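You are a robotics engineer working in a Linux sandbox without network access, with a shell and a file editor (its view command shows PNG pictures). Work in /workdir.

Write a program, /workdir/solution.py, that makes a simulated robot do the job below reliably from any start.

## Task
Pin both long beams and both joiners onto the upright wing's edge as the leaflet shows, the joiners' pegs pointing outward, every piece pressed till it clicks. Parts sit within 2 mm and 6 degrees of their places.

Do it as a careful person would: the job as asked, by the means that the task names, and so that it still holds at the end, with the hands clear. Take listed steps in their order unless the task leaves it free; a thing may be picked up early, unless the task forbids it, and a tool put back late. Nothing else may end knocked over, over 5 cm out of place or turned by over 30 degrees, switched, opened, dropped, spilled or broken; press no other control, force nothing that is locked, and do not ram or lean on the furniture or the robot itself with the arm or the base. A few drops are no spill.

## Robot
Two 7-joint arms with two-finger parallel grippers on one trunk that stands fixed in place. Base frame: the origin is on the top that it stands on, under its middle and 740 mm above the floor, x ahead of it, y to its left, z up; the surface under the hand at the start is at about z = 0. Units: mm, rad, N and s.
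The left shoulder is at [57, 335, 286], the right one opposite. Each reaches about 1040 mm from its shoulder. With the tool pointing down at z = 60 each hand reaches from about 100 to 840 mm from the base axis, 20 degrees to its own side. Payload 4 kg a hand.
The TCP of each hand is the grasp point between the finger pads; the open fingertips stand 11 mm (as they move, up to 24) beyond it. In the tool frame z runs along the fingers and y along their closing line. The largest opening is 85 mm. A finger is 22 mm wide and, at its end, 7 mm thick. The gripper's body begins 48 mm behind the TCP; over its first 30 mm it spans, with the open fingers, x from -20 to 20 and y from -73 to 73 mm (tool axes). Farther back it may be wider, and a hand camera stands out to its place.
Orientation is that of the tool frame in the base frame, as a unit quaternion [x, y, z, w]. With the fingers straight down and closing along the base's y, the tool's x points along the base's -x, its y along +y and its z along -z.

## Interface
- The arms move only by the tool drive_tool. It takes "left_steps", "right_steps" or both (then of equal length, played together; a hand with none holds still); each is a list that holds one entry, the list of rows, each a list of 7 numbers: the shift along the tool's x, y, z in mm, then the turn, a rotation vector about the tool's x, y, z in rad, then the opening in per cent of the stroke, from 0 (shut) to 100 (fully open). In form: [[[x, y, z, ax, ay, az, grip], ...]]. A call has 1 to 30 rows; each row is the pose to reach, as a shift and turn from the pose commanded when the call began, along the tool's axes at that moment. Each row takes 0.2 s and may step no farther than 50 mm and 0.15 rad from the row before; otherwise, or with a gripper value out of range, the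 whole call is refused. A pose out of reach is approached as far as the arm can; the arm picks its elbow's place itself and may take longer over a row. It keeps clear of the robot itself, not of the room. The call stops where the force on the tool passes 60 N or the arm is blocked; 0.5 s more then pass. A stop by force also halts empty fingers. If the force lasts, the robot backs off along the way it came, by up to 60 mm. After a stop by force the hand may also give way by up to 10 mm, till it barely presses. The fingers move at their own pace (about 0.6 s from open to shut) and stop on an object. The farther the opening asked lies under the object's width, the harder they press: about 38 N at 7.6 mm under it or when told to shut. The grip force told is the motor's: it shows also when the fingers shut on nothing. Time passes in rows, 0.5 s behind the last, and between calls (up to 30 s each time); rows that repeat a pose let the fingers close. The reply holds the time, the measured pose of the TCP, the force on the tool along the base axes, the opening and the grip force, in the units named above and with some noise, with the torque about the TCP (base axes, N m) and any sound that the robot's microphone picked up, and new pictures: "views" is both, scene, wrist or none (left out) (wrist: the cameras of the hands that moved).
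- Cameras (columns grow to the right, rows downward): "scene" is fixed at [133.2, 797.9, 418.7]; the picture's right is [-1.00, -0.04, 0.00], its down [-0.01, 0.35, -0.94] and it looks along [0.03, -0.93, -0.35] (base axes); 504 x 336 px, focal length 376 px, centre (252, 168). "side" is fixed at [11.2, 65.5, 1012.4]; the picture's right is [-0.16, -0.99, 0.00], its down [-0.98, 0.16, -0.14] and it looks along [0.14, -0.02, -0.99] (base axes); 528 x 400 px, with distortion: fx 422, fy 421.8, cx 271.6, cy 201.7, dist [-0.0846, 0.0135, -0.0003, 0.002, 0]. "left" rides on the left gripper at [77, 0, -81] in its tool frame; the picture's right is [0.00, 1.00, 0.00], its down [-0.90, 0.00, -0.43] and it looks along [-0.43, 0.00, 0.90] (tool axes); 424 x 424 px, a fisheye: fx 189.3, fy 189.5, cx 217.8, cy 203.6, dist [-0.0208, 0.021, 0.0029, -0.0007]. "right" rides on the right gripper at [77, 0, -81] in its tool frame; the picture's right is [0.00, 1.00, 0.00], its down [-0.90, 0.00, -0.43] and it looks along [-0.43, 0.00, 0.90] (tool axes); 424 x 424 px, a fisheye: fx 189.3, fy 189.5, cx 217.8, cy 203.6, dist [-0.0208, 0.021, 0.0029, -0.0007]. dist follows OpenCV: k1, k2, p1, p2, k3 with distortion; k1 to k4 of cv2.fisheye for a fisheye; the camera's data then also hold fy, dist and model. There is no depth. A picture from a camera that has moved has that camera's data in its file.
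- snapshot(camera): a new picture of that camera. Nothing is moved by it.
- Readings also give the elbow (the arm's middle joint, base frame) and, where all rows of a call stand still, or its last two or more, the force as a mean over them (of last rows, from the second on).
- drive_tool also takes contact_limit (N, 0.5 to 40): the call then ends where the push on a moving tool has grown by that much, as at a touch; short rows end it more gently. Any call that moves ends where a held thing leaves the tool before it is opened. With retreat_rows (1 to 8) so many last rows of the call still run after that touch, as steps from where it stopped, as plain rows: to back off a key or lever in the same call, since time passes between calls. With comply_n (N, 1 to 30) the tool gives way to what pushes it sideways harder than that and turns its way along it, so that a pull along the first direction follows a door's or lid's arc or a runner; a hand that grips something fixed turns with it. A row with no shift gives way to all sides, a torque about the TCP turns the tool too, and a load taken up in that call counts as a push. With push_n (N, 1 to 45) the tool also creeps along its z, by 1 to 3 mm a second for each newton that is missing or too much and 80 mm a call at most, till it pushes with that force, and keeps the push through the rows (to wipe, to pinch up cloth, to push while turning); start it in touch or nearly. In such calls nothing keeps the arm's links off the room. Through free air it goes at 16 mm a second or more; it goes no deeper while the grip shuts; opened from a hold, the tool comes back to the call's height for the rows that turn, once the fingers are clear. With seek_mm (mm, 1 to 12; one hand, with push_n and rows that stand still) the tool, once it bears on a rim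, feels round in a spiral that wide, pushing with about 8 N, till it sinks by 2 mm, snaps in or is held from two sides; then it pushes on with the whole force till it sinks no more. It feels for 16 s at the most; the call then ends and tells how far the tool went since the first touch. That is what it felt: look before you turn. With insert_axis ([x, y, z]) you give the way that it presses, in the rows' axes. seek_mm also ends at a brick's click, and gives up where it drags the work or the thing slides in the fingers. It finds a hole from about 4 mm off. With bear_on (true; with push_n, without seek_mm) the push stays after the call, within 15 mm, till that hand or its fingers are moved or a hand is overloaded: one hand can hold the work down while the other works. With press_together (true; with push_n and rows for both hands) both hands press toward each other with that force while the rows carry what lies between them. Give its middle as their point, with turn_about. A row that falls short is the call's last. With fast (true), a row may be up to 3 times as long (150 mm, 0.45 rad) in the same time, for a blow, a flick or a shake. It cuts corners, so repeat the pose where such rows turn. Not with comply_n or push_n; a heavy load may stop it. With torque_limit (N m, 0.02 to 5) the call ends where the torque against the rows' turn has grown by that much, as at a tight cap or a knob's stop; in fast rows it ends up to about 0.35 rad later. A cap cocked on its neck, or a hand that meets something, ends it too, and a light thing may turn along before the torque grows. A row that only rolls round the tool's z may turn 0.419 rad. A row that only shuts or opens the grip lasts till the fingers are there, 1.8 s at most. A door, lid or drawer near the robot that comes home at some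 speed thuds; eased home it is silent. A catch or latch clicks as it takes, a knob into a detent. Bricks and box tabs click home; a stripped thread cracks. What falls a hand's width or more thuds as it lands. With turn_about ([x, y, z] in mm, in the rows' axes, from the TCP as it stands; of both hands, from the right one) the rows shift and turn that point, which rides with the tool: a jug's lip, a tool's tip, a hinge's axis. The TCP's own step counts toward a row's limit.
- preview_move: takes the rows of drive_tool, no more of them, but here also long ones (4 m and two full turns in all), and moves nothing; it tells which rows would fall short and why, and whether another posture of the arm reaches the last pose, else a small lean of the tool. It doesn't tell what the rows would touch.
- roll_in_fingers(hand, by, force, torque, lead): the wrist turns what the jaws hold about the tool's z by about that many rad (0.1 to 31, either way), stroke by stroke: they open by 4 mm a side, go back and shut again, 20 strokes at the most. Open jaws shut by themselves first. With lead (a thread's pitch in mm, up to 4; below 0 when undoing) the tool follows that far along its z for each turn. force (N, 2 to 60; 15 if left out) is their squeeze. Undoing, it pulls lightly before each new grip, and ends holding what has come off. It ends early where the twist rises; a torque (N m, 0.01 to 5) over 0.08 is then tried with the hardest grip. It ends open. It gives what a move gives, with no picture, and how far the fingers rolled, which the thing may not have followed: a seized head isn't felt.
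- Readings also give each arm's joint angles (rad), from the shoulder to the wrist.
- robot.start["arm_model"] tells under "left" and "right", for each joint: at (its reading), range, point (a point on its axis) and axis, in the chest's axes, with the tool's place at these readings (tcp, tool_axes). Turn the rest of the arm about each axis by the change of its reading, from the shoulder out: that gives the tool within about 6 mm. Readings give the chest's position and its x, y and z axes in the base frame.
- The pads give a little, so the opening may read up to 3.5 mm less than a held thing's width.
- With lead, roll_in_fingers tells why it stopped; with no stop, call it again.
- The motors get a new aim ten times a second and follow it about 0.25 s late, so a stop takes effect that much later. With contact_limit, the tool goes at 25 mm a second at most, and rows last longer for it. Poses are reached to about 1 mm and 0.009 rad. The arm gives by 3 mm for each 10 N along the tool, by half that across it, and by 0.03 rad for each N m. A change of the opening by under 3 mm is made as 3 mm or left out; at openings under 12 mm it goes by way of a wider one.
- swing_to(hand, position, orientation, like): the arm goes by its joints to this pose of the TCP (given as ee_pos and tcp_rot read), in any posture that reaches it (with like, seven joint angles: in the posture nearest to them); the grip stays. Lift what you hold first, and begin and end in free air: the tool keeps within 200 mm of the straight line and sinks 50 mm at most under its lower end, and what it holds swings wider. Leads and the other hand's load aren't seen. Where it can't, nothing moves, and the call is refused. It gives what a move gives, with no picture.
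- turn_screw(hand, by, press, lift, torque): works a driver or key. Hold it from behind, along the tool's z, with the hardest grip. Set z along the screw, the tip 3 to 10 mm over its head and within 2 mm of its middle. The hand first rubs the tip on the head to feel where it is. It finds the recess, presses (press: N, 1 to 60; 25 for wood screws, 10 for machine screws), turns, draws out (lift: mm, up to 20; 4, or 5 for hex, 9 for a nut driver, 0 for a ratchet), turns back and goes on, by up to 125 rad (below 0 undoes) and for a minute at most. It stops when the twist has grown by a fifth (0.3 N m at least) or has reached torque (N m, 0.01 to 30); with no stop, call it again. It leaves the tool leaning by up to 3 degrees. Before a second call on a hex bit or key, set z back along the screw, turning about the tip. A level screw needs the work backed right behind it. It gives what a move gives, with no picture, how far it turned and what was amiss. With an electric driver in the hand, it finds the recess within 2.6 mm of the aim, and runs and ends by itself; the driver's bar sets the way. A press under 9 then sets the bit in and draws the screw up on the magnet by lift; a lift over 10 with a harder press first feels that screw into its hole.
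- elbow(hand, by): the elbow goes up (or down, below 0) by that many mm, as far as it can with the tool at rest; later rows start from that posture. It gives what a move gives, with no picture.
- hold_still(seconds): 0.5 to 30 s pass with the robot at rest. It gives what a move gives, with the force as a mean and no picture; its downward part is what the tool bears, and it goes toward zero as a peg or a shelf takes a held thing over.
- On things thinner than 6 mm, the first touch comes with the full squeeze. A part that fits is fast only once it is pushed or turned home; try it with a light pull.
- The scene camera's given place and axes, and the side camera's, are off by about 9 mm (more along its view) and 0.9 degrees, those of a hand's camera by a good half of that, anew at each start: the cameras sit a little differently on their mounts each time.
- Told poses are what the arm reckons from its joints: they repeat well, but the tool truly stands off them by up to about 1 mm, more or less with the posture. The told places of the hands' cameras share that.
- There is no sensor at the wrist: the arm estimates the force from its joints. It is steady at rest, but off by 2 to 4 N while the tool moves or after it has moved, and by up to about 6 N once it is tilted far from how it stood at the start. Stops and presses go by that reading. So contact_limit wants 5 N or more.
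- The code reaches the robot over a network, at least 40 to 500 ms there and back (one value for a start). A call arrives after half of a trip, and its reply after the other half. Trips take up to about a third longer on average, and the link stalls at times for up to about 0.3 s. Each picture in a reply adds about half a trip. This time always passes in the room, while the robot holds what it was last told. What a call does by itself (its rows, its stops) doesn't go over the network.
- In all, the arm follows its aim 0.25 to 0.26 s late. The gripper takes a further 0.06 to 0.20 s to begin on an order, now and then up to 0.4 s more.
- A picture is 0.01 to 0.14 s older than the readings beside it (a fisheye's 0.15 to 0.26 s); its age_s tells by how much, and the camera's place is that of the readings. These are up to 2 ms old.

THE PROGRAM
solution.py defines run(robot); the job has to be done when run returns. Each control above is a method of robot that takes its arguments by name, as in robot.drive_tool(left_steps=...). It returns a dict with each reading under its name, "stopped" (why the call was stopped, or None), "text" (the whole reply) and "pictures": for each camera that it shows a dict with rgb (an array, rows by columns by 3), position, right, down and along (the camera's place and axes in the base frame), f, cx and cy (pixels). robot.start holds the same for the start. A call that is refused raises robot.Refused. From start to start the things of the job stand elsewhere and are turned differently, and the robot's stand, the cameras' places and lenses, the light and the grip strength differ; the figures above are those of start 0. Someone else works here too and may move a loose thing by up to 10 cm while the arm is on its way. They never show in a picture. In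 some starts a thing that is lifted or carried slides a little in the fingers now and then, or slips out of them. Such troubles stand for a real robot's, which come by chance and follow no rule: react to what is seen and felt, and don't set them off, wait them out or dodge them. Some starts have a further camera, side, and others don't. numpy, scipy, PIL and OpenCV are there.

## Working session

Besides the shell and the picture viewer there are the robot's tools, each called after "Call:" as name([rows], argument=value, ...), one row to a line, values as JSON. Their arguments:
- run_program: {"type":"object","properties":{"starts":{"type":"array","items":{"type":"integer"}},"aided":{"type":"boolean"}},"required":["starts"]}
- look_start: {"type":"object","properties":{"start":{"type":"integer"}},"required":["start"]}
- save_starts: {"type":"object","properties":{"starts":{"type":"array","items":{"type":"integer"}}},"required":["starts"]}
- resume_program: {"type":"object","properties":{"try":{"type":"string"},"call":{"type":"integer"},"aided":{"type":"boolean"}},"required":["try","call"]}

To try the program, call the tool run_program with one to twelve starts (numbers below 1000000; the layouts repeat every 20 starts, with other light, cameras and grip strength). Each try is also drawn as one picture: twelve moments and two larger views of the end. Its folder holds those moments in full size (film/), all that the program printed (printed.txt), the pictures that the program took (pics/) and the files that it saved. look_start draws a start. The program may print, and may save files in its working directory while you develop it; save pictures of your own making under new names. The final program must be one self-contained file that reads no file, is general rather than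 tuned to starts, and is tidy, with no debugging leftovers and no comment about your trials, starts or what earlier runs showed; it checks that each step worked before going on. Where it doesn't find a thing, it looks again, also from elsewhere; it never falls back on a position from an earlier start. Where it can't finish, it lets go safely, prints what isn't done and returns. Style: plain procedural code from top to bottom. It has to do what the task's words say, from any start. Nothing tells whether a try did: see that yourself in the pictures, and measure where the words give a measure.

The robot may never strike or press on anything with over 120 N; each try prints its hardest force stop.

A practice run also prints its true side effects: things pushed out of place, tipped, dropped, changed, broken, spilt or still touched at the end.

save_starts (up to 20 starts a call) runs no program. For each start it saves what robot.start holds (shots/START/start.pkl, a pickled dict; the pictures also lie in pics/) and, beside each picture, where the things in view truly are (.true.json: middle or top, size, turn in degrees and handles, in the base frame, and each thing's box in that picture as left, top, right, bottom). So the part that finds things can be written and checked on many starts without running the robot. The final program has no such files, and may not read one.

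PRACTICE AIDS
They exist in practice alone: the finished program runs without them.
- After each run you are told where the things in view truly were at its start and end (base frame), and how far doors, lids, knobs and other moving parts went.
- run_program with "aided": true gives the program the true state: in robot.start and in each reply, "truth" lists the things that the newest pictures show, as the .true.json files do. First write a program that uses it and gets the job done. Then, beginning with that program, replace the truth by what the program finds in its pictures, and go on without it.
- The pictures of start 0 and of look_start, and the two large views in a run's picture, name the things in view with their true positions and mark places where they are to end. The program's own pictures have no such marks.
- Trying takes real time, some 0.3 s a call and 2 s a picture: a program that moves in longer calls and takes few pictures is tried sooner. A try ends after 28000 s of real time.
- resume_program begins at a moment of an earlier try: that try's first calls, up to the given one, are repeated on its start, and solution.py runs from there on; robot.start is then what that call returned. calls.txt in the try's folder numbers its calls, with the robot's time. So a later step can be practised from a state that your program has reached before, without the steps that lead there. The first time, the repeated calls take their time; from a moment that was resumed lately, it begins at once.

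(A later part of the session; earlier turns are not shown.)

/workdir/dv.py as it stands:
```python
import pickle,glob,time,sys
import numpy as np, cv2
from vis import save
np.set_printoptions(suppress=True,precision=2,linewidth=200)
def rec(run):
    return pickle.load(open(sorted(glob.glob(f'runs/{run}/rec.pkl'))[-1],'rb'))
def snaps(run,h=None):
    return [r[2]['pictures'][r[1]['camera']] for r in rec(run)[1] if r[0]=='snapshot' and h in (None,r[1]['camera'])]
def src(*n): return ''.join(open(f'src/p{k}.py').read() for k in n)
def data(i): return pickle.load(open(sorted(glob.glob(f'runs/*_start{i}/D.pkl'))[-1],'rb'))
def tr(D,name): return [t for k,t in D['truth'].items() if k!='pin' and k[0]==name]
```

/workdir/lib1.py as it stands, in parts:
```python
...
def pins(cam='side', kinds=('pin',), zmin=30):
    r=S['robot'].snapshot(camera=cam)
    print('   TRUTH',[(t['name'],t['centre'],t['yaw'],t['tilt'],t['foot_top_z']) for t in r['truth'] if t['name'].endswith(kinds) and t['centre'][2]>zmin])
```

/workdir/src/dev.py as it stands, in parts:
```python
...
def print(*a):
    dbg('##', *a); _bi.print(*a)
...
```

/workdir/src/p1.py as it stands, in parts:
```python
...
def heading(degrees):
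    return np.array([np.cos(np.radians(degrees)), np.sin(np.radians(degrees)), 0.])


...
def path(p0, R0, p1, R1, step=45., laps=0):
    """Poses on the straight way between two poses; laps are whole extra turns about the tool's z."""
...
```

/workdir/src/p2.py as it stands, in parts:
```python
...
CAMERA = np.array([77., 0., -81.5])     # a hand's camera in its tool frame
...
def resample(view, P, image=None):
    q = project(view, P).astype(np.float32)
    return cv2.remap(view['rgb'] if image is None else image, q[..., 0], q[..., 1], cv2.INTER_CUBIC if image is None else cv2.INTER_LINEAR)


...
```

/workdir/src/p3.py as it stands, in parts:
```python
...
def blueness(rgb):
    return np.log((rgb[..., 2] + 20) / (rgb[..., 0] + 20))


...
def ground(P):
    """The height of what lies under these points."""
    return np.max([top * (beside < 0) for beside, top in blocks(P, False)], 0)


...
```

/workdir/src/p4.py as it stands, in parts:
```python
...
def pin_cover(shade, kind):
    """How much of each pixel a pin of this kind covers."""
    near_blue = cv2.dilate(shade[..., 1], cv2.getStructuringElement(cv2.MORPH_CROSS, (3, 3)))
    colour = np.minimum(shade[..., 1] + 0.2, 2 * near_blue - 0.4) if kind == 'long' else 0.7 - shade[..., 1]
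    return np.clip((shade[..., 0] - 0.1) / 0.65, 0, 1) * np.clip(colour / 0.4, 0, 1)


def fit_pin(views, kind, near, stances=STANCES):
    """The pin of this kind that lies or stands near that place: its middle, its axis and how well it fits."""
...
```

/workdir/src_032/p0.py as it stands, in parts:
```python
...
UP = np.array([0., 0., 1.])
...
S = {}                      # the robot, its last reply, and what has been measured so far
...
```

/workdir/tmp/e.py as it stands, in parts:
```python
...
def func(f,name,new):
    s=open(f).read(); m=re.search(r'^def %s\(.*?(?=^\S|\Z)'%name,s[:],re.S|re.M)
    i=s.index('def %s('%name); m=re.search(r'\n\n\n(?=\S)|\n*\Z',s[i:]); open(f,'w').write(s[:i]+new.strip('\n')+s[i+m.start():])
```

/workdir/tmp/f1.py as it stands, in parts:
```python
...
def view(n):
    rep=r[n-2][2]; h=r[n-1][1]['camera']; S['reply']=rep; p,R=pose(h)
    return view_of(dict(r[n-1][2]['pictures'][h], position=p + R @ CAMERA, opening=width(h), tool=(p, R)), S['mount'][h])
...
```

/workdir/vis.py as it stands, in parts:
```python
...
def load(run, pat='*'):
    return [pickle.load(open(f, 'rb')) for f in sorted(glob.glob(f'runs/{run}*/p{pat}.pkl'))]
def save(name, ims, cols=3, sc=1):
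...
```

View /workdir/tmp/a.png

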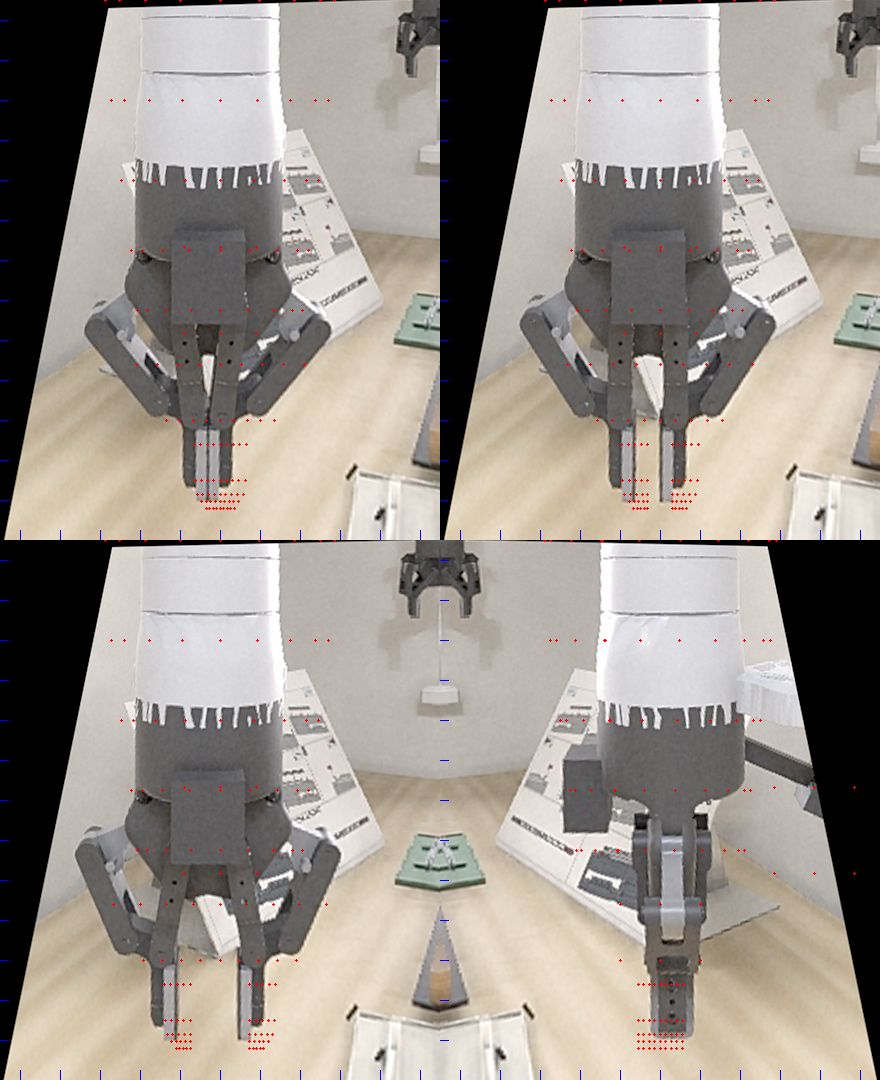

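```bash
cd /workdir && cp src/p4.py tmp/p4_old.py && cat > tmp/e1.py <<'E'
from tmp.e import *
func('src/p3.py','body_points','''
def body_points(opening):
    """Points around the gripper's links, its body, the wrist and what stands out from that."""
    points = [(x, y, z) for z, half, share in ((-18, 28, 0.5), (-34, 40, 0.4), (-48, 51, 0.3), (-60, 62, 0.15), (-75, 58, 0.15))
              for x in (-19, 0, 19) for y in np.linspace(-1, 1, 11) * (half + share * opening)]
    for z, radius in ((-75, 40), (-105, 40), (-140, 42), (-180, 45), (-230, 50), (-290, 58), (-340, 58)):
        points += [radius * heading(a) + UP * z for a in range(0, 360, 20)]
    points += [CAMERA + (x, y, z) for x in (-20, 0, 20) for y in (-18, 0, 18) for z in (-25, 18)]
    points += [(x, y * half, z) for x, half, z in ((-56, 19, -78), (-56, 19, -118), (90, 45, -130)) for y in (-1, 0, 1)]
    return np.array(points, float)
''')
func('src/p4.py','pin_shade','''
def pin_shade(view, distance):
    """Two pictures in one: how much each pixel stands out from the ground as a pin would, and how blue it is.

    Whatever is dark over more than a pin's breadth, or its length, counts as ground."""
    rgb = view['rgb'].astype(np.float32)
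    wide, long = int(5.5 * view['f'] / distance) + 1, int(17 * view['f'] / distance) + 1
    probes = [cv2.getStructuringElement(cv2.MORPH_ELLIPSE, (2 * wide + 1, 2 * wide + 1))]
    for angle in np.arange(0, 180, 11.25):
        probes.append(np.zeros((2 * long + 1, 2 * long + 1), np.uint8))
        probes[-1][tuple(long + np.round(np.outer(heading(angle)[:2], np.arange(-long, long + 1))).astype(int))] = 1
    red = cv2.GaussianBlur(view['rgb'][..., 0], (0, 0), 0.8)
    around = np.min([cv2.morphologyEx(red, cv2.MORPH_CLOSE, probe) for probe in probes], 0) + np.float32(5)
    blue = blueness(rgb)
    return np.dstack([np.maximum(1 - (rgb[..., 0] + 5) / around, np.minimum(1.5 * blue - 0.3, 0.75)), blue])
''')
E
python tmp/e1.py; sed -i 's/03\[35\]_/03[356]_/' tmp/pv.py; python tmp/pv.py; cat > tmp/t2.py <<'E'
import sys,re; sys.path.insert(0,'.')
from dv import *
exec(src(0,1,2,3,4,5,6,7)); dbg=lambda *a:None
A=pickle.load(open('tmp/pins.pkl','rb'))
T=[c for c in A if c['truth'] and c['kind']=='short']; T=[c for i,c in enumerate(T) if c['score']<0.93 or i%4==0]
L=[c for c in A if c['truth'] and c['kind']=='long'][::5]
F=[c for c in A if not c['truth'] and c['score']>0.72]
if sys.argv[1]=='old': exec(open('tmp/p4_old.py').read())
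for name,C in (('short',T),('long',L),('false',F)):
    E=[]
    for c in C:
        S['place']=c['place']; S['loose']=[]
        m,a,s=fit_pin(c['views'],c['kind'],np.r_[c['mid'][:2],5]); E.append([*(m-(c['truth']['centre'] if c['truth'] else 0)),s])
    E=np.array(E)
    if name!='false': print(sys.argv[1],name,len(E),np.median(np.abs(E),0),np.percentile(np.abs(E),90,axis=0),np.sort(E[:,3])[:10])
    else: print(len(E),[(c['run'],c['n'],e.round(2).tolist()) for c,e in zip(C,E) if e[3]>0.8])
E
python tmp/t2.py old > tmp/o.txt & python tmp/t2.py new; wait; cat tmp/o.txt
```

```text
410 327
new short 66 [0.38 0.49 0.73 0.94] [0.91 1.04 1.3  0.97] [0.76 0.79 0.81 0.82 0.84 0.85 0.87 0.87 0.87 0.88]
new long 33 [0.27 0.48 0.46 0.97] [0.95 1.06 1.15 0.98] [0.88 0.88 0.93 0.94 0.95 0.95 0.96 0.96 0.96 0.96]
37 [('035_start18', 317, [405.98, 166.03, -26.87, 0.9]), ('035_start7', 1080, [171.69, -73.25, 18.68, 0.83]), ('036_start14', 660, [240.05, 90.72, -0.15, 0.92]), ('036_start14', 706, [240.51, 91.0, 6.16, 0.84]), ('036_start14', 814, [250.44, -141.98, 38.18, 0.86]), ('036_start14', 830, [245.92, -154.29, 88.34, 0.96]), ('036_start14', 882, [239.7, 90.22, 2.57, 0.88]), ('036_start14', 903, [239.83, 90.21, 3.45, 0.9]), ('036_start14', 919, [245.77, 69.9, 56.76, 0.8]), ('036_start14', 1088, [250.91, -141.75, 38.25, 0.87]), ('036_start14', 1131, [212.14, -165.21, -3.07, 0.97]), ('036_start14', 1189, [238.86, 90.07, 5.38, 0.85]), ('036_start14', 1200, [275.67, 52.79, 25.55, 0.9]), ('036_start14', 1212, [239.16, 91.18, 2.22, 0.83])]
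old short 66 [0.48 0.5  0.73 0.93] [1.22 1.25 2.48 0.97] [0.78 0.79 0.79 0.8  0.8  0.81 0.83 0.87 0.87 0.87]
old long 33 [0.27 0.51 0.45 0.97] [0.9  0.98 1.18 0.98] [0.87 0.88 0.89 0.91 0.94 0.94 0.95 0.96 0.96 0.96]
37 [('033_start19', 768, [229.05, 52.63, 4.65, 0.91]), ('033_start19', 782, [231.02, 52.73, 4.08, 0.96]), ('035_start18', 317, [405.95, 165.97, -26.6, 0.9]), ('035_start7', 888, [183.46, 154.86, 31.99, 0.88]), ('035_start7', 914, [183.47, 154.91, 7.44, 0.84]), ('035_start7', 929, [182.59, 155.46, 13.77, 0.86]), ('035_start7', 1080, [176.03, -73.91, 15.84, 0.91]), ('035_start7', 1100, [177.14, -74.08, 16.81, 0.9]), ('036_start14', 660, [219.16, 51.61, 11.12, 0.9]), ('036_start14', 681, [298.88, 51.59, -26.06, 0.96]), ('036_start14', 706, [260.61, 91.83, 7.54, 0.84]), ('036_start14', 814, [233.45, -172.88, 2.76, 0.92]), ('036_start14', 830, [233.98, -172.77, 2.63, 0.84]), ('036_start14', 868, [231.73, 52.77, 3.86, 0.97]), ('036_start14', 903, [293.21, 47.96, -13.07, 0.98]), ('036_start14', 919, [263.04, 53.48, 5.22, 0.83]), ('036_start14', 928, [302.34, 139.25, 7.61, 0.8]), ('036_start14', 1189, [252.82, 55.79, 30.22, 0.93]), ('036_start14', 1200, [238.15, 55.25, 13.6, 0.83]), ('036_start14', 1212, [234.27, 52.96, 2.37, 0.95]), ('036_start14', 1448, [262.23, -178.69, 7.87, 0.93]), ('036_start16', 334, [251.39, 161.02, 6.67, 0.91]), ('036_start16', 706, [224.62, 103.86, 13.61, 0.87])]
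```

```bash
cd /workdir && cat > tmp/t3.py <<'E'
import sys,re; sys.path.insert(0,'.')
from dv import *
exec(src(0,1,2,3,4,5,6,7)); dbg=lambda *a:None
A=pickle.load(open('tmp/pins.pkl','rb'))
T=[c for c in A if c['truth'] and c['kind']=='short' and c['score']<0.9]; ims=[]
for c in T:
    S['place']=c['place']; S['loose']=[]
    m,a,s=fit_pin(c['views'],c['kind'],np.r_[c['mid'][:2],5])
    if s<0.875:
        x=np.linspace(18,-18,100); P=np.array(c['truth']['centre'])+np.stack(np.broadcast_arrays(x[:,None],x[None],0),-1)
        row=[resample(v,P) for v in c['views']]; cov=[np.dstack([255*resample(v,P,pin_cover(pin_shade(v,np.linalg.norm(v['p']-m)),'short'))]*3).astype(np.uint8) for v in c['views']]
        im=np.vstack([np.hstack(row),np.hstack(cov)]); cv2.putText(im,'%s %d %.2f'%(c['run'][:3]+c['run'][9:],c['n'],s),(3,112),0,0.45,(255,255,0),1); ims.append(im); print(m-c['truth']['centre'],end=' ')
save('tmp/a.png',ims[:12],4)
E
python tmp/t3.py
```

```text
[-0.6  -0.76 -0.25] [ 0.11  0.09 -0.78] [ 0.59 -1.17  0.89] [ 0.15  0.4  -0.37] [0.74 1.05 1.4 ] [-2.72  1.71  4.32] [-0.58  0.64  0.54] [0.19 0.66 1.11] [ 0.32  0.3  -0.08] 
```

```bash
cd /workdir && ls && wc -l src/*.py && cat mk.sh && cat src/p0.py src/p1.py
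```

```text
__pycache__
dv.py
ex1.py
ex10.py
ex11.py
ex12.py
ex13.py
ex14.py
ex15.py
ex16.py
ex17.py
ex18.py
ex19.py
ex2.py
ex3.py
ex4.py
ex5.py
ex6.py
ex7.py
ex8.py
ex9.py
exl.py
kin.py
lg.sh
lib0.py
lib1.py
mk.sh
mkck.py
pics
runs
shots
solution.py
src
src_032
start0
t1.py
t2.py
t3.py
t4.py
t5.py
t6.py
tmp
vis.py
   50 src/dev.py
   27 src/p0.py
  243 src/p1.py
  133 src/p2.py
  263 src/p3.py
  124 src/p4.py
  304 src/p5.py
   61 src/p6.py
  213 src/p7.py
   72 src/p8.py
 1490 total
#!/bin/bash
# dev build: sources, an optional experiment, and the logging wrapper
cat src/p[0-8].py $1 src/dev.py > solution.py && python -m py_compile solution.py && python -m pyflakes solution.py 2>/dev/null | grep -v redefinition
"""Pins two beams and two joiners onto the upright wing's edge.

The right hand gathers the pins and passes each to the left hand, which holds it along its fingers.
The left hand sets all the parts. Everything is measured with the two hand cameras.
"""
from itertools import islice

import cv2
import numpy as np
from scipy.optimize import least_squares
from scipy.spatial.transform import Rotation
from scipy.special import expit

UP = np.array([0., 0., 1.])
TIP = 24.3                  # the nearly shut fingertips stand this far beyond the TCP
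HANDS = ('left', 'right')
PARK = np.array([-0.8, 0.1, 0., 1.6, 0., 1.44, 0.])     # joint angles of an arm that waits
READY = np.array([0.7, 0.2, 0., 1.6, 0., 1.34, 0.])     # and of one that is about to work
NO_LOAD = np.zeros((0, 3))

S = {}                      # the robot, its last reply, and what has been measured so far


class Trouble(Exception):
    """A step cannot be done."""


# ---------------------------------------------------------------- geometry and arm model

def unit(v):
    v = np.asarray(v, float)
    return v / np.linalg.norm(v)


def heading(degrees):
    return np.array([np.cos(np.radians(degrees)), np.sin(np.radians(degrees)), 0.])


def azimuth(v):
    return np.degrees(np.arctan2(v[1], v[0]))


def turn(w):
    return cv2.Rodrigues(np.asarray(w, float))[0]


def rotvec(R):
    return Rotation.from_matrix(R).as_rotvec()


def frame(z, x):
    z = unit(z)
    x = unit(x - z * (np.asarray(x) @ z))
    return np.column_stack([x, np.cross(z, x), z])


def facing(side, pitch=0., roll=0.):
    """The tool pointing down, its camera toward the azimuth `side`. A positive pitch raises the camera."""
    return frame(-UP, heading(side)) @ turn([0, np.radians(pitch), 0]) @ turn([np.radians(roll), 0, 0])


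def arm_model(start, hand):
    m = start['arm_model'][hand]
    C, c = np.array(start['chest axes']).T, np.array(start['chest position'])
    return dict(at=np.array(m['at']), limit=np.array(m['range']), point=np.array(m['point']) @ C.T + c,
                axis=np.array([unit(C @ a) for a in m['axis']]), tcp=C @ m['tcp'] + c,
                R=Rotation.from_matrix(C @ np.array(m['tool_axes']).T).as_matrix())


def forward(hand, q):
    """The tool's pose at these joint angles, and each joint's point and axis."""
    arm = S['arm'][hand]
    R, t, points, axes = np.eye(3), np.zeros(3), [], []
    for point, axis, angle in zip(arm['point'], arm['axis'], q - arm['at']):
        points.append(R @ point + t)
        axes.append(R @ axis)
        R = R @ turn(axis * angle)
        t = points[-1] - R @ point
    return R @ arm['tcp'] + t, R @ arm['R'], np.array(points), np.array(axes)


def inverse(hand, p, R, q, free=(0, 1, 2, 3, 4, 5, 6), rounds=15):
    """The joint angles nearest to q that reach the pose, or None."""
    q, free = np.array(q, float), list(free)
    for _ in range(rounds):
        P, Q, points, axes = forward(hand, q)
        e = np.r_[(p - P) / 300, cv2.Rodrigues(R @ Q.T)[0].ravel()]
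        if e @ e < 1e-6:
            return q
        J = np.vstack([np.cross(axes, P - points).T / 300, axes.T])[:, free]
        step = J.T @ np.linalg.solve(J @ J.T + (1e-4 + 0.02 * e @ e) * np.eye(6), e)
        q[free] += step * min(1, 0.6 / np.abs(step).max())
    return None


def room(hand, q):
    """How far the joints are from their stops, and the wrist from lying straight."""
    limit = S['arm'][hand]['limit']
    return min((q - limit[:, 0]).min(), (limit[:, 1] - q).min(), abs(q[5]) - 0.3)


def posture(hand, p, R):
    """The joint angles that reach the pose with the elbow on top, or None."""
    shoulder = S['arm'][hand]['point'][1]
    wrist = p - 309 * R[:, 2] - shoulder
    if not 250 < np.linalg.norm(wrist) < 722:
        return None
    side = np.sign(shoulder[1])
    q = np.array([side * -np.arctan2(wrist[1], wrist[0]), 0.5, 0, 1.5, 0, 1.1, 0])
    T = forward(hand, q)[1].T @ R
    q[6] = np.arctan2(T[1, 0], T[0, 0]) * np.sign(S['arm'][hand]['axis'][6] @ S['arm'][hand]['R'][:, 2])
    q = inverse(hand, p, R, q, free=(0, 1, 3, 4, 5, 6), rounds=30)
    if q is None:
        return None
    q = (q + np.pi) % (2 * np.pi) - np.pi
    return q if room(hand, q) > 0.04 and q[5] > 0 else None


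# ---------------------------------------------------------------- moving

def pose(hand):
    reply = S['reply']
    return np.array(reply[hand + '_ee_pos'], float), Rotation.from_quat(reply[hand + '_tcp_rot']).as_matrix()


def joints(hand):
    return np.array(S['reply'][hand + '_joint angles'], float)


def width(hand):
    return S['reply'][hand + '_gripper_width']


def holds(hand):
    return S['grip'][hand] == 0 and width(hand) > 1.2


def force(hand):
    return np.array(S['reply'][hand + '_wrist_force'], float)


def note(reply):
    """Keeps the robot's newest reply, and counts the clicks that it heard."""
    S['reply'] = reply
    S['clicks'] += sum(line.count('snap') for line in reply['text'].split('\n') if line.startswith('heard'))
    if 'left the tool' in (reply['stopped'] or ''):
        S['aim'] = {hand: pose(hand) for hand in HANDS}
        raise Trouble('a part has slipped from the fingers')


def begin(robot):
    S.clear()
    S.update(robot=robot, reply=robot.start, arm={h: arm_model(robot.start, h) for h in HANDS})
    S['aim'] = {h: pose(h) for h in HANDS}
    S['grip'] = {h: min(100., width(h) / 0.85) for h in HANDS}
    S['mount'] = {h: np.zeros(6) for h in HANDS}
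    S['load'] = {h: NO_LOAD for h in HANDS}
    S.update(eye={}, place={}, loose=[], seen=[], clicks=0, bumps=0, attempt=0, done=[])


def path(p0, R0, p1, R1, step=45., laps=0):
    """Poses on the straight way between two poses; laps are whole extra turns about the tool's z."""
    lean = np.cross(R0[:, 2], R1[:, 2])
    lean *= np.arctan2(np.linalg.norm(lean), R0[:, 2] @ R1[:, 2]) / (np.linalg.norm(lean) + 1e-12)
    T = (turn(lean) @ R0).T @ R1
    twist = np.arctan2(T[1, 0], T[0, 0]) + 2 * np.pi * laps
    n = int(np.ceil(max(1, np.linalg.norm(p1 - p0) / step, np.hypot(np.linalg.norm(lean), twist) / 0.135)))
    return [(p0 + (p1 - p0) * t, turn(lean * t) @ R0 @ turn(UP * twist * t)) for t in np.arange(1, n + 1) / n]


def drive(hand, poses, opening=None, rest=1, **options):
    """Plays these poses with the fingers set to `opening` mm. Tells whether nothing stopped the hand."""
    if opening is not None:
        S['grip'][hand] = min(100., opening / 0.85)
    poses = poses + poses[-1:] * rest
    while poses:
        count = len(poses) if len(poses) <= 22 else 18
        part, poses = poses[:count], poses[count:]
        p0, R0 = S['aim'][hand]
        rows = [np.r_[R0.T @ (p - p0), rotvec(R0.T @ R), S['grip'][hand]].tolist() for p, R in part]
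        note(S['robot'].drive_tool(**{hand + '_steps': [rows]}, **options))
        S['aim'][hand] = part[-1]
        S['bumps'] += any(word in (S['reply']['stopped'] or '') for word in ('passed its limit', 'blocked'))
        if S['bumps'] > 2:
            S['aim'][hand], S['bumps'] = pose(hand), 0
            raise Trouble('the %s arm keeps meeting something' % hand)
        if S['reply']['stopped'] or 'short' in S['reply']['text']:
            S['aim'][hand] = pose(hand)
            return False
    return True


def retake_aim(hand):
    """In free air the tool stands where it was sent: corrects the reckoning of the commanded pose."""
    (p0, R0), (p, R) = S['aim'][hand], pose(hand)
    share = 1. if np.linalg.norm(p - p0) > 1.5 else 0.25
    S['aim'][hand] = p0 + share * (p - p0), turn(share * rotvec(R @ R0.T)) @ R0


def move(hand, p=None, R=None, opening=None, step=45., rest=1, **options):
    """A straight move."""
    p0, R0 = S['aim'][hand]
    p, R = p0 if p is None else np.asarray(p, float), R0 if R is None else R
    return drive(hand, path(p0, R0, p, R, step), opening, rest, **options)


def shift(hand, by, **options):
    return move(hand, S['aim'][hand][0] + by, **options)


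def set_fingers(hand, opening):
    return move(hand, opening=opening, rest=3)


def swing(hand, q, splits=2):
    """Goes to these joint angles, in parts if the robot finds no way at once."""
    p, R = forward(hand, q)[:2]
    try:
        note(S['robot'].swing_to(hand=hand, position=p.tolist(), like=q.tolist(),
                                 orientation=Rotation.from_matrix(R).as_quat().tolist()))
    except S['robot'].Refused:
        return splits > 0 and swing(hand, (joints(hand) + q) / 2, splits - 1) and swing(hand, q, splits - 1)
    S['aim'][hand] = pose(hand)
    return not S['reply']['stopped']


def least_room(hand, poses):
    """The least room that the joints, and the elbow over the table, keep while the tool follows these poses."""
    q, least = joints(hand), np.inf
    for p, R in poses:
        q = inverse(hand, p, R, q)
        if q is None:
            return -9.
        least = min(least, room(hand, q), (forward(hand, q)[2][3, 2] - 300) / 500)
    return least


def way(hand, p0, R0, p, R, then=()):
    """A straight move with the wrist turning the way that its joint allows: the room that it leaves, and its poses."""
    ways = []
    for laps in (0, 1, -1):
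        poses = path(p0, R0, p, R, 35., laps)
        ways.append((least_room(hand, [*poses, *then]) - 0.001 * abs(laps), poses))
        if ways[-1][0] > 0.08:
            break
    return max(ways, key=lambda way: way[0])


def travel(hand, p, R, opening=None, poses=None):
    """Goes straight through free air. Tells whether it arrived."""
    for attempt in range(3):
        arrived = drive(hand, poses if poses and not attempt else way(hand, *S['aim'][hand], p, R)[1], opening)
        retake_aim(hand)
        here, there = pose(hand)
        if np.linalg.norm(here - p) < 1.5 and np.linalg.norm(rotvec(there @ R.T)) < 0.02:
            return True
        if S['reply']['stopped']:
            break
        if not arrived and here[2] > 150:
            level_elbow(hand)
    return False


def level_elbow(hand):
    """Brings an elbow that has drifted aside back on top. Only for a hand well up in free air."""
    q = posture(hand, *S['aim'][hand])
    if q is not None:
        swing(hand, q, 0)
```

```bash
cd /workdir && cat src/p2.py src/p3.py
```

```text
# ---------------------------------------------------------------- cameras

CAMERA = np.array([77., 0., -81.5])     # a hand's camera in its tool frame
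PIXELS = np.dstack(np.meshgrid(np.arange(424), np.arange(424)))


def view_of(picture, mount):
    """A picture with its camera's place and axes, corrected by the mount's measured error."""
    R = np.column_stack([picture['right'], picture['down'], picture['along']])
    return dict(picture, R=R @ turn(mount[3:]), p=picture['position'] + R @ mount[:3])


def wait(seconds):
    note(S['robot'].hold_still(seconds=seconds))


def look(hand):
    """A picture from the hand's camera once the arm has settled, placed by the tool's own reading."""
    wait(1.)
    p, R = pose(hand)
    reply = S['robot'].snapshot(camera=hand)
    dbg_truth(reply)
    picture = dict(reply['pictures'][hand], position=p + R @ CAMERA, clear=clear_part(width(hand)), tool=(p, R))
    return view_of(picture, S['mount'][hand])


def seen_from(view, origin, axes):
    """The view in other axes."""
    return dict(view, p=axes.T @ (view['p'] - origin), R=axes.T @ view['R'])


def project(view, P):
    d = (P - view['p']) @ view['R']
    r = np.hypot(d[..., 0], d[..., 1]) + 1e-9
    t = np.arctan2(r, d[..., 2])
    scale = t * np.polyval([*view['dist'][::-1], 1], t * t) / r
    return d[..., :2] * scale[..., None] * [view['f'], view['fy']] + [view['cx'], view['cy']]


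def rays(view, pixels):
    u = (np.asarray(pixels, float) - [view['cx'], view['cy']]) / [view['f'], view['fy']]
    r = np.linalg.norm(u, axis=-1, keepdims=True) + 1e-9
    table = np.linspace(0, 1.5, 600)
    t = np.interp(r, table * np.polyval([*view['dist'][::-1], 1], table * table), table)
    return np.concatenate([u / r * np.sin(t), np.cos(t)], -1) @ view['R'].T


def on_level(view, pixels, z):
    d = rays(view, pixels)
    return view['p'] + d * (z - view['p'][2]) / np.minimum(d[..., 2:], -1e-3)


def clear_part(opening):
    """The pixels of a hand camera that show neither the lens's rim nor the own fingers."""
    col, row = PIXELS[..., 0], PIXELS[..., 1]
    return (np.hypot(col - 212, row - 212) < 198) & (row < 222 + np.maximum(0, np.abs(col - 214) - 60 - opening) * 0.5)


def resample(view, P, image=None):
    q = project(view, P).astype(np.float32)
    return cv2.remap(view['rgb'] if image is None else image, q[..., 0], q[..., 1], cv2.INTER_CUBIC if image is None else cv2.INTER_LINEAR)


def track(first, other, corners):
    """Where the corners of the first view lie in the other one; NaN where they are lost."""
    rough = lambda pixels: first['p'] + 300 * rays(first, pixels)
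    grey = lambda rgb: cv2.cvtColor(rgb, cv2.COLOR_RGB2GRAY).astype(np.float32)
    flat = lambda g: np.clip(128 + 150 * (g - cv2.GaussianBlur(g, (0, 0), 6)) / (cv2.GaussianBlur(g, (0, 0), 6) + 30), 0, 255).astype(np.uint8)
    a, b = flat(grey(first['rgb'])), flat(grey(resample(other, rough(PIXELS))))
    options = dict(winSize=(11, 11), maxLevel=2, criteria=(3, 40, 0.005))
    there, found, _ = cv2.calcOpticalFlowPyrLK(a, b, corners, None, **options)
    back, refound, _ = cv2.calcOpticalFlowPyrLK(b, a, there, None, **options)
    pixels = project(other, rough(there))
    col, row = np.clip(np.round(pixels), 0, 423).astype(int).T
    good = (found & refound).ravel().astype(bool) & (np.linalg.norm(back - corners, axis=1) < 0.2) & clear_part(85)[row, col]
    for i in np.flatnonzero(good):
        patches = [cv2.getRectSubPix(image, (11, 11), tuple(map(float, at[i]))) for image, at in ((a, corners), (b, there))]
        good[i] = cv2.matchTemplate(*patches, cv2.TM_CCOEFF_NORMED)[0, 0] > 0.9
    pixels[~good] = np.nan
    return pixels


def fit_mount(pictures):
    """Bundle adjustment: the shift and turn of the camera on its mount that make these pictures agree."""
    views = [view_of(picture, np.zeros(6)) for picture in pictures]
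    pixels, owner = [], []
    for i, first in enumerate(views):
        grey = cv2.cvtColor(first['rgb'], cv2.COLOR_RGB2GRAY)
        corners = cv2.goodFeaturesToTrack(grey, 200, 0.005, 6, mask=clear_part(85).astype(np.uint8), blockSize=5)[:, 0]
        pixels.append([np.nan * corners if other is first else track(first, other, corners) for other in views])
        owner.append(np.c_[np.full(len(corners), i), rays(first, corners) @ first['R']])
    pixels, owner = np.concatenate(pixels, 1), np.concatenate(owner)
    seen, anchor, ray = ~np.isnan(pixels[..., 0]), owner[:, 0].astype(int), owner[:, 1:]
    pixels = np.nan_to_num(pixels)

    def misses(mount, nearness):
        fitted = [view_of(picture, mount) for picture in pictures]
        p, R = (np.array([view[key] for view in fitted])[anchor] for key in 'pR')
        points = p + np.einsum('nij,nj->ni', R, ray) * 300 / nearness[:, None]
        return np.array([project(view, points) for view in fitted]) - pixels

    mount, nearness = np.zeros(6), np.ones(len(ray))
    size = np.array([5, 5, 5, .008, .008, .008])
    for scale in np.geomspace(10, 0.3, 25):
        miss = misses(mount, nearness)
        w = seen / (1 + (miss ** 2).sum(2) / scale ** 2) ** 2
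        J = np.stack([(misses(mount + d, nearness) - miss) * 1e3 for d in np.diag(size * 1e-3)], -1)
        K = (misses(mount, nearness + 1e-4) - miss) * 1e4
        KK = np.einsum('vn,vnk,vnk->n', w, K, K) + 0.1
        KJ, Km = np.einsum('vn,vnk,vnki->ni', w, K, J), np.einsum('vn,vnk,vnk->n', w, K, miss)
        A = np.einsum('vn,vnki,vnkj->ij', w, J, J) - (KJ / KK[:, None]).T @ KJ + np.eye(6)
        b = np.einsum('vn,vnki,vnk->i', w, J, miss) - KJ.T @ (Km / KK) + mount / size
        step = -np.linalg.solve(A, b)
        mount, nearness = mount + step * size, np.clip(nearness - (Km + KJ @ step) / KK, 0.03, 6)
    return mount


def calibrate(hand):
    """Measures how the hand's camera sits on its mount. Gives the views taken on the way."""
    sign = 1 if hand == 'left' else -1
    pictures = []
    for side, pitch, roll, offset in ((-90, 0, 0, (20, -25, 0)), (-90, 20, 15, (-15, 10, 15)), (-40, 25, -15, (25, 20, 10)),
                                      (0, 0, 0, (0, 0, -10)), (0, -15, 20, (-25, -30, 0)), (40, 25, 10, (20, 35, 15)),
                                      (90, 20, -15, (-20, 15, 10)), (90, 0, 0, (25, -20, 0))):
        R = facing(sign * (side - 60), pitch, sign * roll)
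        travel(hand, (np.array([245., -50, 260]) + offset) * [1, sign, 1] - R @ CAMERA, R, 85)
        pictures.append(look(hand))
    S['mount'][hand] = fit_mount(pictures)
    views = [view_of(picture, S['mount'][hand]) for picture in pictures]
    S['eye'][hand] = seen_from(views[-1], *views[-1]['tool'])['p']
    return views


# ---------------------------------------------------------------- finding things of known shape

WING_TOP = 102.
PITCH = 8.                  # from hole to hole, and the height of a beam or joiner
WING_HOLES = [*range(0, 7), *range(11, 18)]


def darkness(rgb):
    return -np.log(rgb.mean(-1) + 25)


def blueness(rgb):
    return np.log((rgb[..., 2] + 20) / (rgb[..., 0] + 20))


def coolness(rgb):
    return -np.log(rgb[..., 0] + 25)


def paleness(rgb):
    return 0.4 * np.log(rgb.min(-1) + 25)


def redness(rgb):
    return (rgb[..., 0] - rgb[..., 1]) / (rgb[..., 1].mean() + 30)


def level_picture(views, centre, half, res):
    """The mean of the views as seen from above on the level of `centre`, the points shown, and which are seen."""
    x, y = (np.arange(-round(h / res), round(h / res) + 1) * res for h in half)
    P = centre + np.stack(np.broadcast_arrays(x[:, None], y[None], 0.), -1)
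    seen = np.array([resample(view, P, view['clear'].astype(np.float32)) > 0.99 for view in views])
    total = sum(resample(view, P) * s[..., None].astype(np.float32) for view, s in zip(views, seen))
    return (total / np.maximum(seen.sum(0), 1)[..., None]).astype(np.float32), P, seen.any(0)


def match(views, shade, pattern, size, centre, reach, yaws, res):
    """Where, within `reach` of `centre` and on its level, the pattern fits best: its origin, its yaw and the correlation.

    pattern(a, b) gives the expected shade and its weight at a mm along and b mm across; `size` bounds a and b."""
    half = np.max([np.abs([heading(yaw)[:2], heading(yaw + 90)[:2]]).T @ size for yaw in yaws], 0)
    half, reach = np.ceil(half / res) * res, np.ceil(np.ones(2) * reach / res) * res
    rgb, P, seen = level_picture(views, centre, half + reach, res)
    image, seen = shade(rgb), seen.astype(np.float32)
    image = ((image - image.mean()) * seen).astype(np.float32)
    x, y = (np.arange(-round(h / res), round(h / res) + 1) * res for h in half)
    best = centre, yaws[0], -1.
    for yaw in yaws:
        c, s = heading(yaw)[:2]
        value, weight = (np.float32(m) for m in pattern(x[:, None] * c + y * s, y * c - x[:, None] * s))
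        value = cv2.GaussianBlur(value, (0, 0), max(0.7, 0.4 / res))
        value -= (value * weight).sum() / weight.sum()
        summed = lambda picture, power: cv2.matchTemplate(picture, weight * value ** power, cv2.TM_CCORR)
        count, mean = summed(seen, 0) + 1e-3, summed(image, 0)
        spread = np.maximum(summed(image ** 2, 0) - mean ** 2 / count, 0) + count * 0.03 ** 2
        score = (summed(image, 1) - mean * summed(seen, 1) / count) / np.sqrt(spread * (weight * value ** 2).sum())
        i, j = np.unravel_index(score.argmax(), score.shape)
        if score[i, j] > best[2]:
            best = centre + [i * res - reach[0], j * res - reach[1], 0], yaw, score[i, j]
    return best


def about(yaw, spread, step):
    return yaw + np.arange(-spread, spread + step / 2, step)


def hole_row(holes, middle, mirrored=()):
    """The pattern of a row of holes with small triangles between them, about hole number `middle`."""
    def pattern(a, b):
        k = a / PITCH + middle
        near, gap = np.round(k), np.floor(k)
        r = np.hypot((k - near) * PITCH, b)
        side = np.where((gap % 2 == 0) != np.isin(gap, mirrored), b, -b)
        triangle = (side < 3.1) & (np.abs(k - gap - 0.5) * PITCH < (side - 1) * 0.65)
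        triangle &= np.isin(gap, holes) & np.isin(gap + 1, holes)
        return 0.5 * (r < 2.4) + 0.25 * (r < 3.1) + triangle, np.isin(near, holes) & (np.abs(b) < 3.5)
    return pattern


def beam_top(a, b):
    beyond = np.hypot(np.maximum(np.abs(a) - 56, 0), b) > 3.7
    return np.where(beyond, 0.4, hole_row(range(15), 7)(a, b)[0]), (np.abs(a) < 72) & (np.abs(b) < 3.5)


def joiner_top(a, b):
    r = np.hypot(a, b)
    return (r > 2.3) & ((r < 3.8) | (a > 0) & (a < 12) & (np.abs(b) < 2.4)), (a > -6) & (a < 14.5) & (np.abs(b) < 6)


def joiner_side(a, b):
    return (np.abs(a) < 3.7) & (np.abs(b) < 4) | (a > 0) & (a < 12) & (np.abs(b) < 2.4), joiner_top(a, b)[1]


def bar(length, breadth, margin):
    return lambda a, b: (np.hypot(np.maximum(np.abs(a) - (length - breadth) / 2, 0), b) < breadth / 2,
                         (np.abs(a) < length / 2 + margin) & (np.abs(b) < breadth / 2 + margin))


def leaflet_foot(a, b):
    return (np.abs(a) < 210) & (b > 0), (np.abs(a) < 250) & (np.abs(b) < 20)


def rack_holes(a, b):
    holes = [(-51, -24), (-17, -24), (17, -24), (51, -24), (-25, 24), (25, 24)]
    return np.min([np.hypot(a - x, b - y) for x, y in holes], 0) < 2.5, (np.abs(np.abs(b) - 24) < 4.5) & (np.abs(a) < 60)


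# ---------------------------------------------------------------- what stands on the table

BLOCKS = {      # each block: its middle along and across the thing, half its length and breadth, its top
    'wing': [(4, 0, 116, 38, 8), (4, 0, 111.5, 23, 38), (4, 0, 92, 5, 119)],
    'pin tray': [(0, 0, 85, 60, 5), (0, 58.5, 85, 1.5, 9), (0, -58.5, 85, 1.5, 9), (83.5, 0, 1.5, 60, 9),
                 (-83.5, 0, 1.5, 60, 9), (0, 24, 62, 5, 19), (0, -24, 62, 5, 19)]}
AROUND_TRAY = [(0, 82, 130, 25, 9), (0, -82, 130, 25, 9), (107, 0, 25, 100, 9), (-107, 0, 25, 100, 9)]
WALL = 670.                 # the hands stay on this side of it, in x
COLUMNS = [(57, 335, 62), (57, -335, 62), (0, 0, 50)]       # the robot's own: x, y, radius


def local(place, P):
    """Points in the axes of a thing that stands at this place: along and across."""
    origin, yaw = place
    return (P - origin) @ heading(yaw), (P - origin) @ heading(yaw + 90)


def blocks(P, loose=True):
    """For each block of the things found so far: how far these points lie beside it, and its top."""
    for place, parts in [(S['place'][name], BLOCKS[name]) for name in BLOCKS if name in S['place']] + S['loose'] * loose:
        a, b = local(place, P)
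        for a0, b0, length, breadth, top in parts:
            yield np.maximum(np.abs(a - a0) - length, np.abs(b - b0) - breadth), top


def clearance(P, loose=True):
    """How far each point is, sideways, from the nearest thing that rises above it."""
    z = P[..., 2]
    a, b = local(S['place']['leaflet'], P)
    gap = np.where(z < 0, -99, np.where(z < 280, np.maximum(np.abs(a) - 218, 0.5 * z - 0.87 * b - 10), 999))
    gap = np.minimum(gap, WALL - P[..., 0])
    for x, y, radius in COLUMNS:
        gap = np.minimum(gap, np.hypot(P[..., 0] - x, P[..., 1] - y) - radius)
    for beside, top in blocks(P, loose):
        gap = np.where(z < top, np.minimum(gap, beside), gap)
    return gap


def ground(P):
    """The height of what lies under these points."""
    return np.max([top * (beside < 0) for beside, top in blocks(P, False)], 0)


def in_sight(eye, P):
    """Whether nothing stands between the eye and each of these points."""
    return clearance(P[..., None, :] + np.geomspace(0.02, 1, 40)[:, None] * (eye - P)[..., None, :]).min(-1) > -0.5


def uncovered(view):
    """The view without the parts where the wing, the leaflet or the robot hide the table."""
    free = in_sight(view['p'], on_level(view, PIXELS[2::4, 2::4], 40.)).astype(np.uint8)
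    return dict(view, clear=view['clear'] & (cv2.resize(cv2.erode(free, None), (424, 424)) > 0))


# ---------------------------------------------------------------- moving among them

def finger_points(opening, shut):
    """Points around the ends of the fingers and the way that they sweep as they close to `shut`."""
    points = []
    for up, thickness in ((0, 7), (3.5, 9.2), (7, 11.5), (14, 12.5), (32, 13)):
        across = np.linspace(shut / 2, opening / 2 + thickness, 5)
        rim = [(x, y) for x in np.linspace(-11, 11, 9) for y in across[[0, -1]]] + [(x, y) for x in (-11, 11) for y in across[1:-1]]
        points += [(x, side * y, TIP - up) for x, y in rim for side in (1, -1)]
    return np.array(points)


def body_points(opening):
    """Points around the gripper's links, its body, the wrist and what stands out from that."""
    points = [(x, y, z) for z, half, share in ((-18, 28, 0.5), (-34, 40, 0.4), (-48, 51, 0.3), (-60, 62, 0.15), (-75, 58, 0.15))
              for x in (-19, 0, 19) for y in np.linspace(-1, 1, 11) * (half + share * opening)]
    for z, radius in ((-75, 40), (-105, 40), (-140, 42), (-180, 45), (-230, 50), (-290, 58), (-340, 58)):
        points += [radius * heading(a) + UP * z for a in range(0, 360, 20)]
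    points += [CAMERA + (x, y, z) for x in (-20, 0, 20) for y in (-18, 0, 18) for z in (-25, 18)]
    points += [(x, y * half, z) for x, half, z in ((-56, 19, -78), (-56, 19, -118), (90, 45, -130)) for y in (-1, 0, 1)]
    return np.array(points, float)


def is_free(points, p, R, margin):
    return clearance(p + points @ R.T - UP * margin).min() > margin


def hand_points(hand, opening=None):
    """The outline of a hand with what it holds."""
    opening = max(width(hand), opening or 0)
    return np.r_[finger_points(opening, 0)[::3], body_points(opening), S['load'][hand] if holds(hand) else NO_LOAD]


def go(hand, p, R, opening=None, detours=2):
    """Up, across and down to a pose, as high as the things in between make it needful. Tells whether it arrived."""
    (p0, R0), points = S['aim'][hand], hand_points(hand, opening)
    for height in (0, 65, 110, 190, 260, 350):
        a, b = (np.r_[at[:2], max(at[2], height)] for at in (p0, p))
        least, poses = way(hand, a, R0, b, R, [(p, R)])
        if all(is_free(points, at, axes, 5) for at, axes in [(a, R0)] + poses):
            break
    else:                   # turns the hand where there is more room, and comes in from there
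        vias = sorted(p + 60 * UP + [90 * heading(a) for a in range(0, 360, 30)], key=lambda via: -clearance(via + points @ R.T).min())
        return bool(detours) and is_free(points, p, R, 5) and go(hand, vias[0], R, opening, detours - 1) and go(hand, p, R, opening, 0)
    q = posture(hand, p, R) if detours and least < 0.02 else None
    if q is not None:       # the straight way would end at a joint's stop or with the elbow down
        dbg('reseat', round(least, 2), joints(hand).round(1), q.round(1), holds(hand))
        rise(hand)
        return swing(hand, np.r_[READY[:6], q[6]]) and go(hand, p, R, opening, 0)
    if a[2] > p0[2] and not move(hand, a):
        return False
    return travel(hand, b, R, opening, poses) and (b[2] == p[2] or travel(hand, p, R))


def rise(hand):
    """Takes the hand upright to where it is clear of everything on the table."""
    (p, R), hub = S['aim'][hand], forward(hand, READY)[0]
    move(hand, np.r_[p[:2], max(p[2], 120)])
    for place in (p, (p + hub) / 2, hub):
        if go(hand, np.r_[place[:2], 360], facing(azimuth(R[:, 0])), detours=0):
            break


def look_at(hand, target, offset, pitch=0., side=None, opening=None):
    """A view of the target from `offset` (toward the camera's side, aside, up), with the hand turned as there is room."""
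    side = azimuth(S['aim'][hand][1][:, 0]) if side is None else side
    points, tries = hand_points(hand, opening), 0
    for higher in (0, 30, 70):
        for turned in side + np.array(sorted(range(-165, 181, 15), key=abs)):
            R = facing(turned, pitch)
            eye = target + offset[0] * heading(turned) + offset[1] * heading(turned + 90) + (offset[2] + higher) * UP
            p = eye - R @ S['eye'][hand]
            if tries < 4 and is_free(points, p, R, 6) and posture(hand, p, R) is not None:
                tries += 1
                if go(hand, p, R, opening):
                    return look(hand)
    return None


def overviews(hand, first, opening=None):
    """Views from above: at the places given first, then all over the table, the nearest first."""
    rest = [np.array([x, y, 0.]) for x, reach in ((150, 170), (330, 340)) for y in range(-reach, reach + 1, 170)]
    rest += [np.array([260., y, 0]) for y in (-420, 420)]
    for place in first + sorted(rest, key=lambda place: np.linalg.norm(place - first[0])):
        view = look_at(hand, place * [1, 1, 0], (0, 0, 230), side=azimuth(place - S['arm'][hand]['point'][1]), opening=opening)
        if view is not None:
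            yield view


def step_aside(hand):
    """Takes the hand out of the other one's way."""
    if np.abs(joints(hand) - PARK).max() > 0.3:
        rise(hand)
        if not swing(hand, PARK):
            raise Trouble('the %s arm cannot get out of the way' % hand)


def call(hand):
    """Makes this the hand that works over the table."""
    step_aside(HANDS[hand == 'left'])
    if np.abs(joints(hand) - PARK).max() < 0.3 and not swing(hand, READY + [0, 0, 0, 0, 0, 0, 1.5 if hand == 'left' else -1.5]):
        raise Trouble('the %s arm cannot get to the work' % hand)
```

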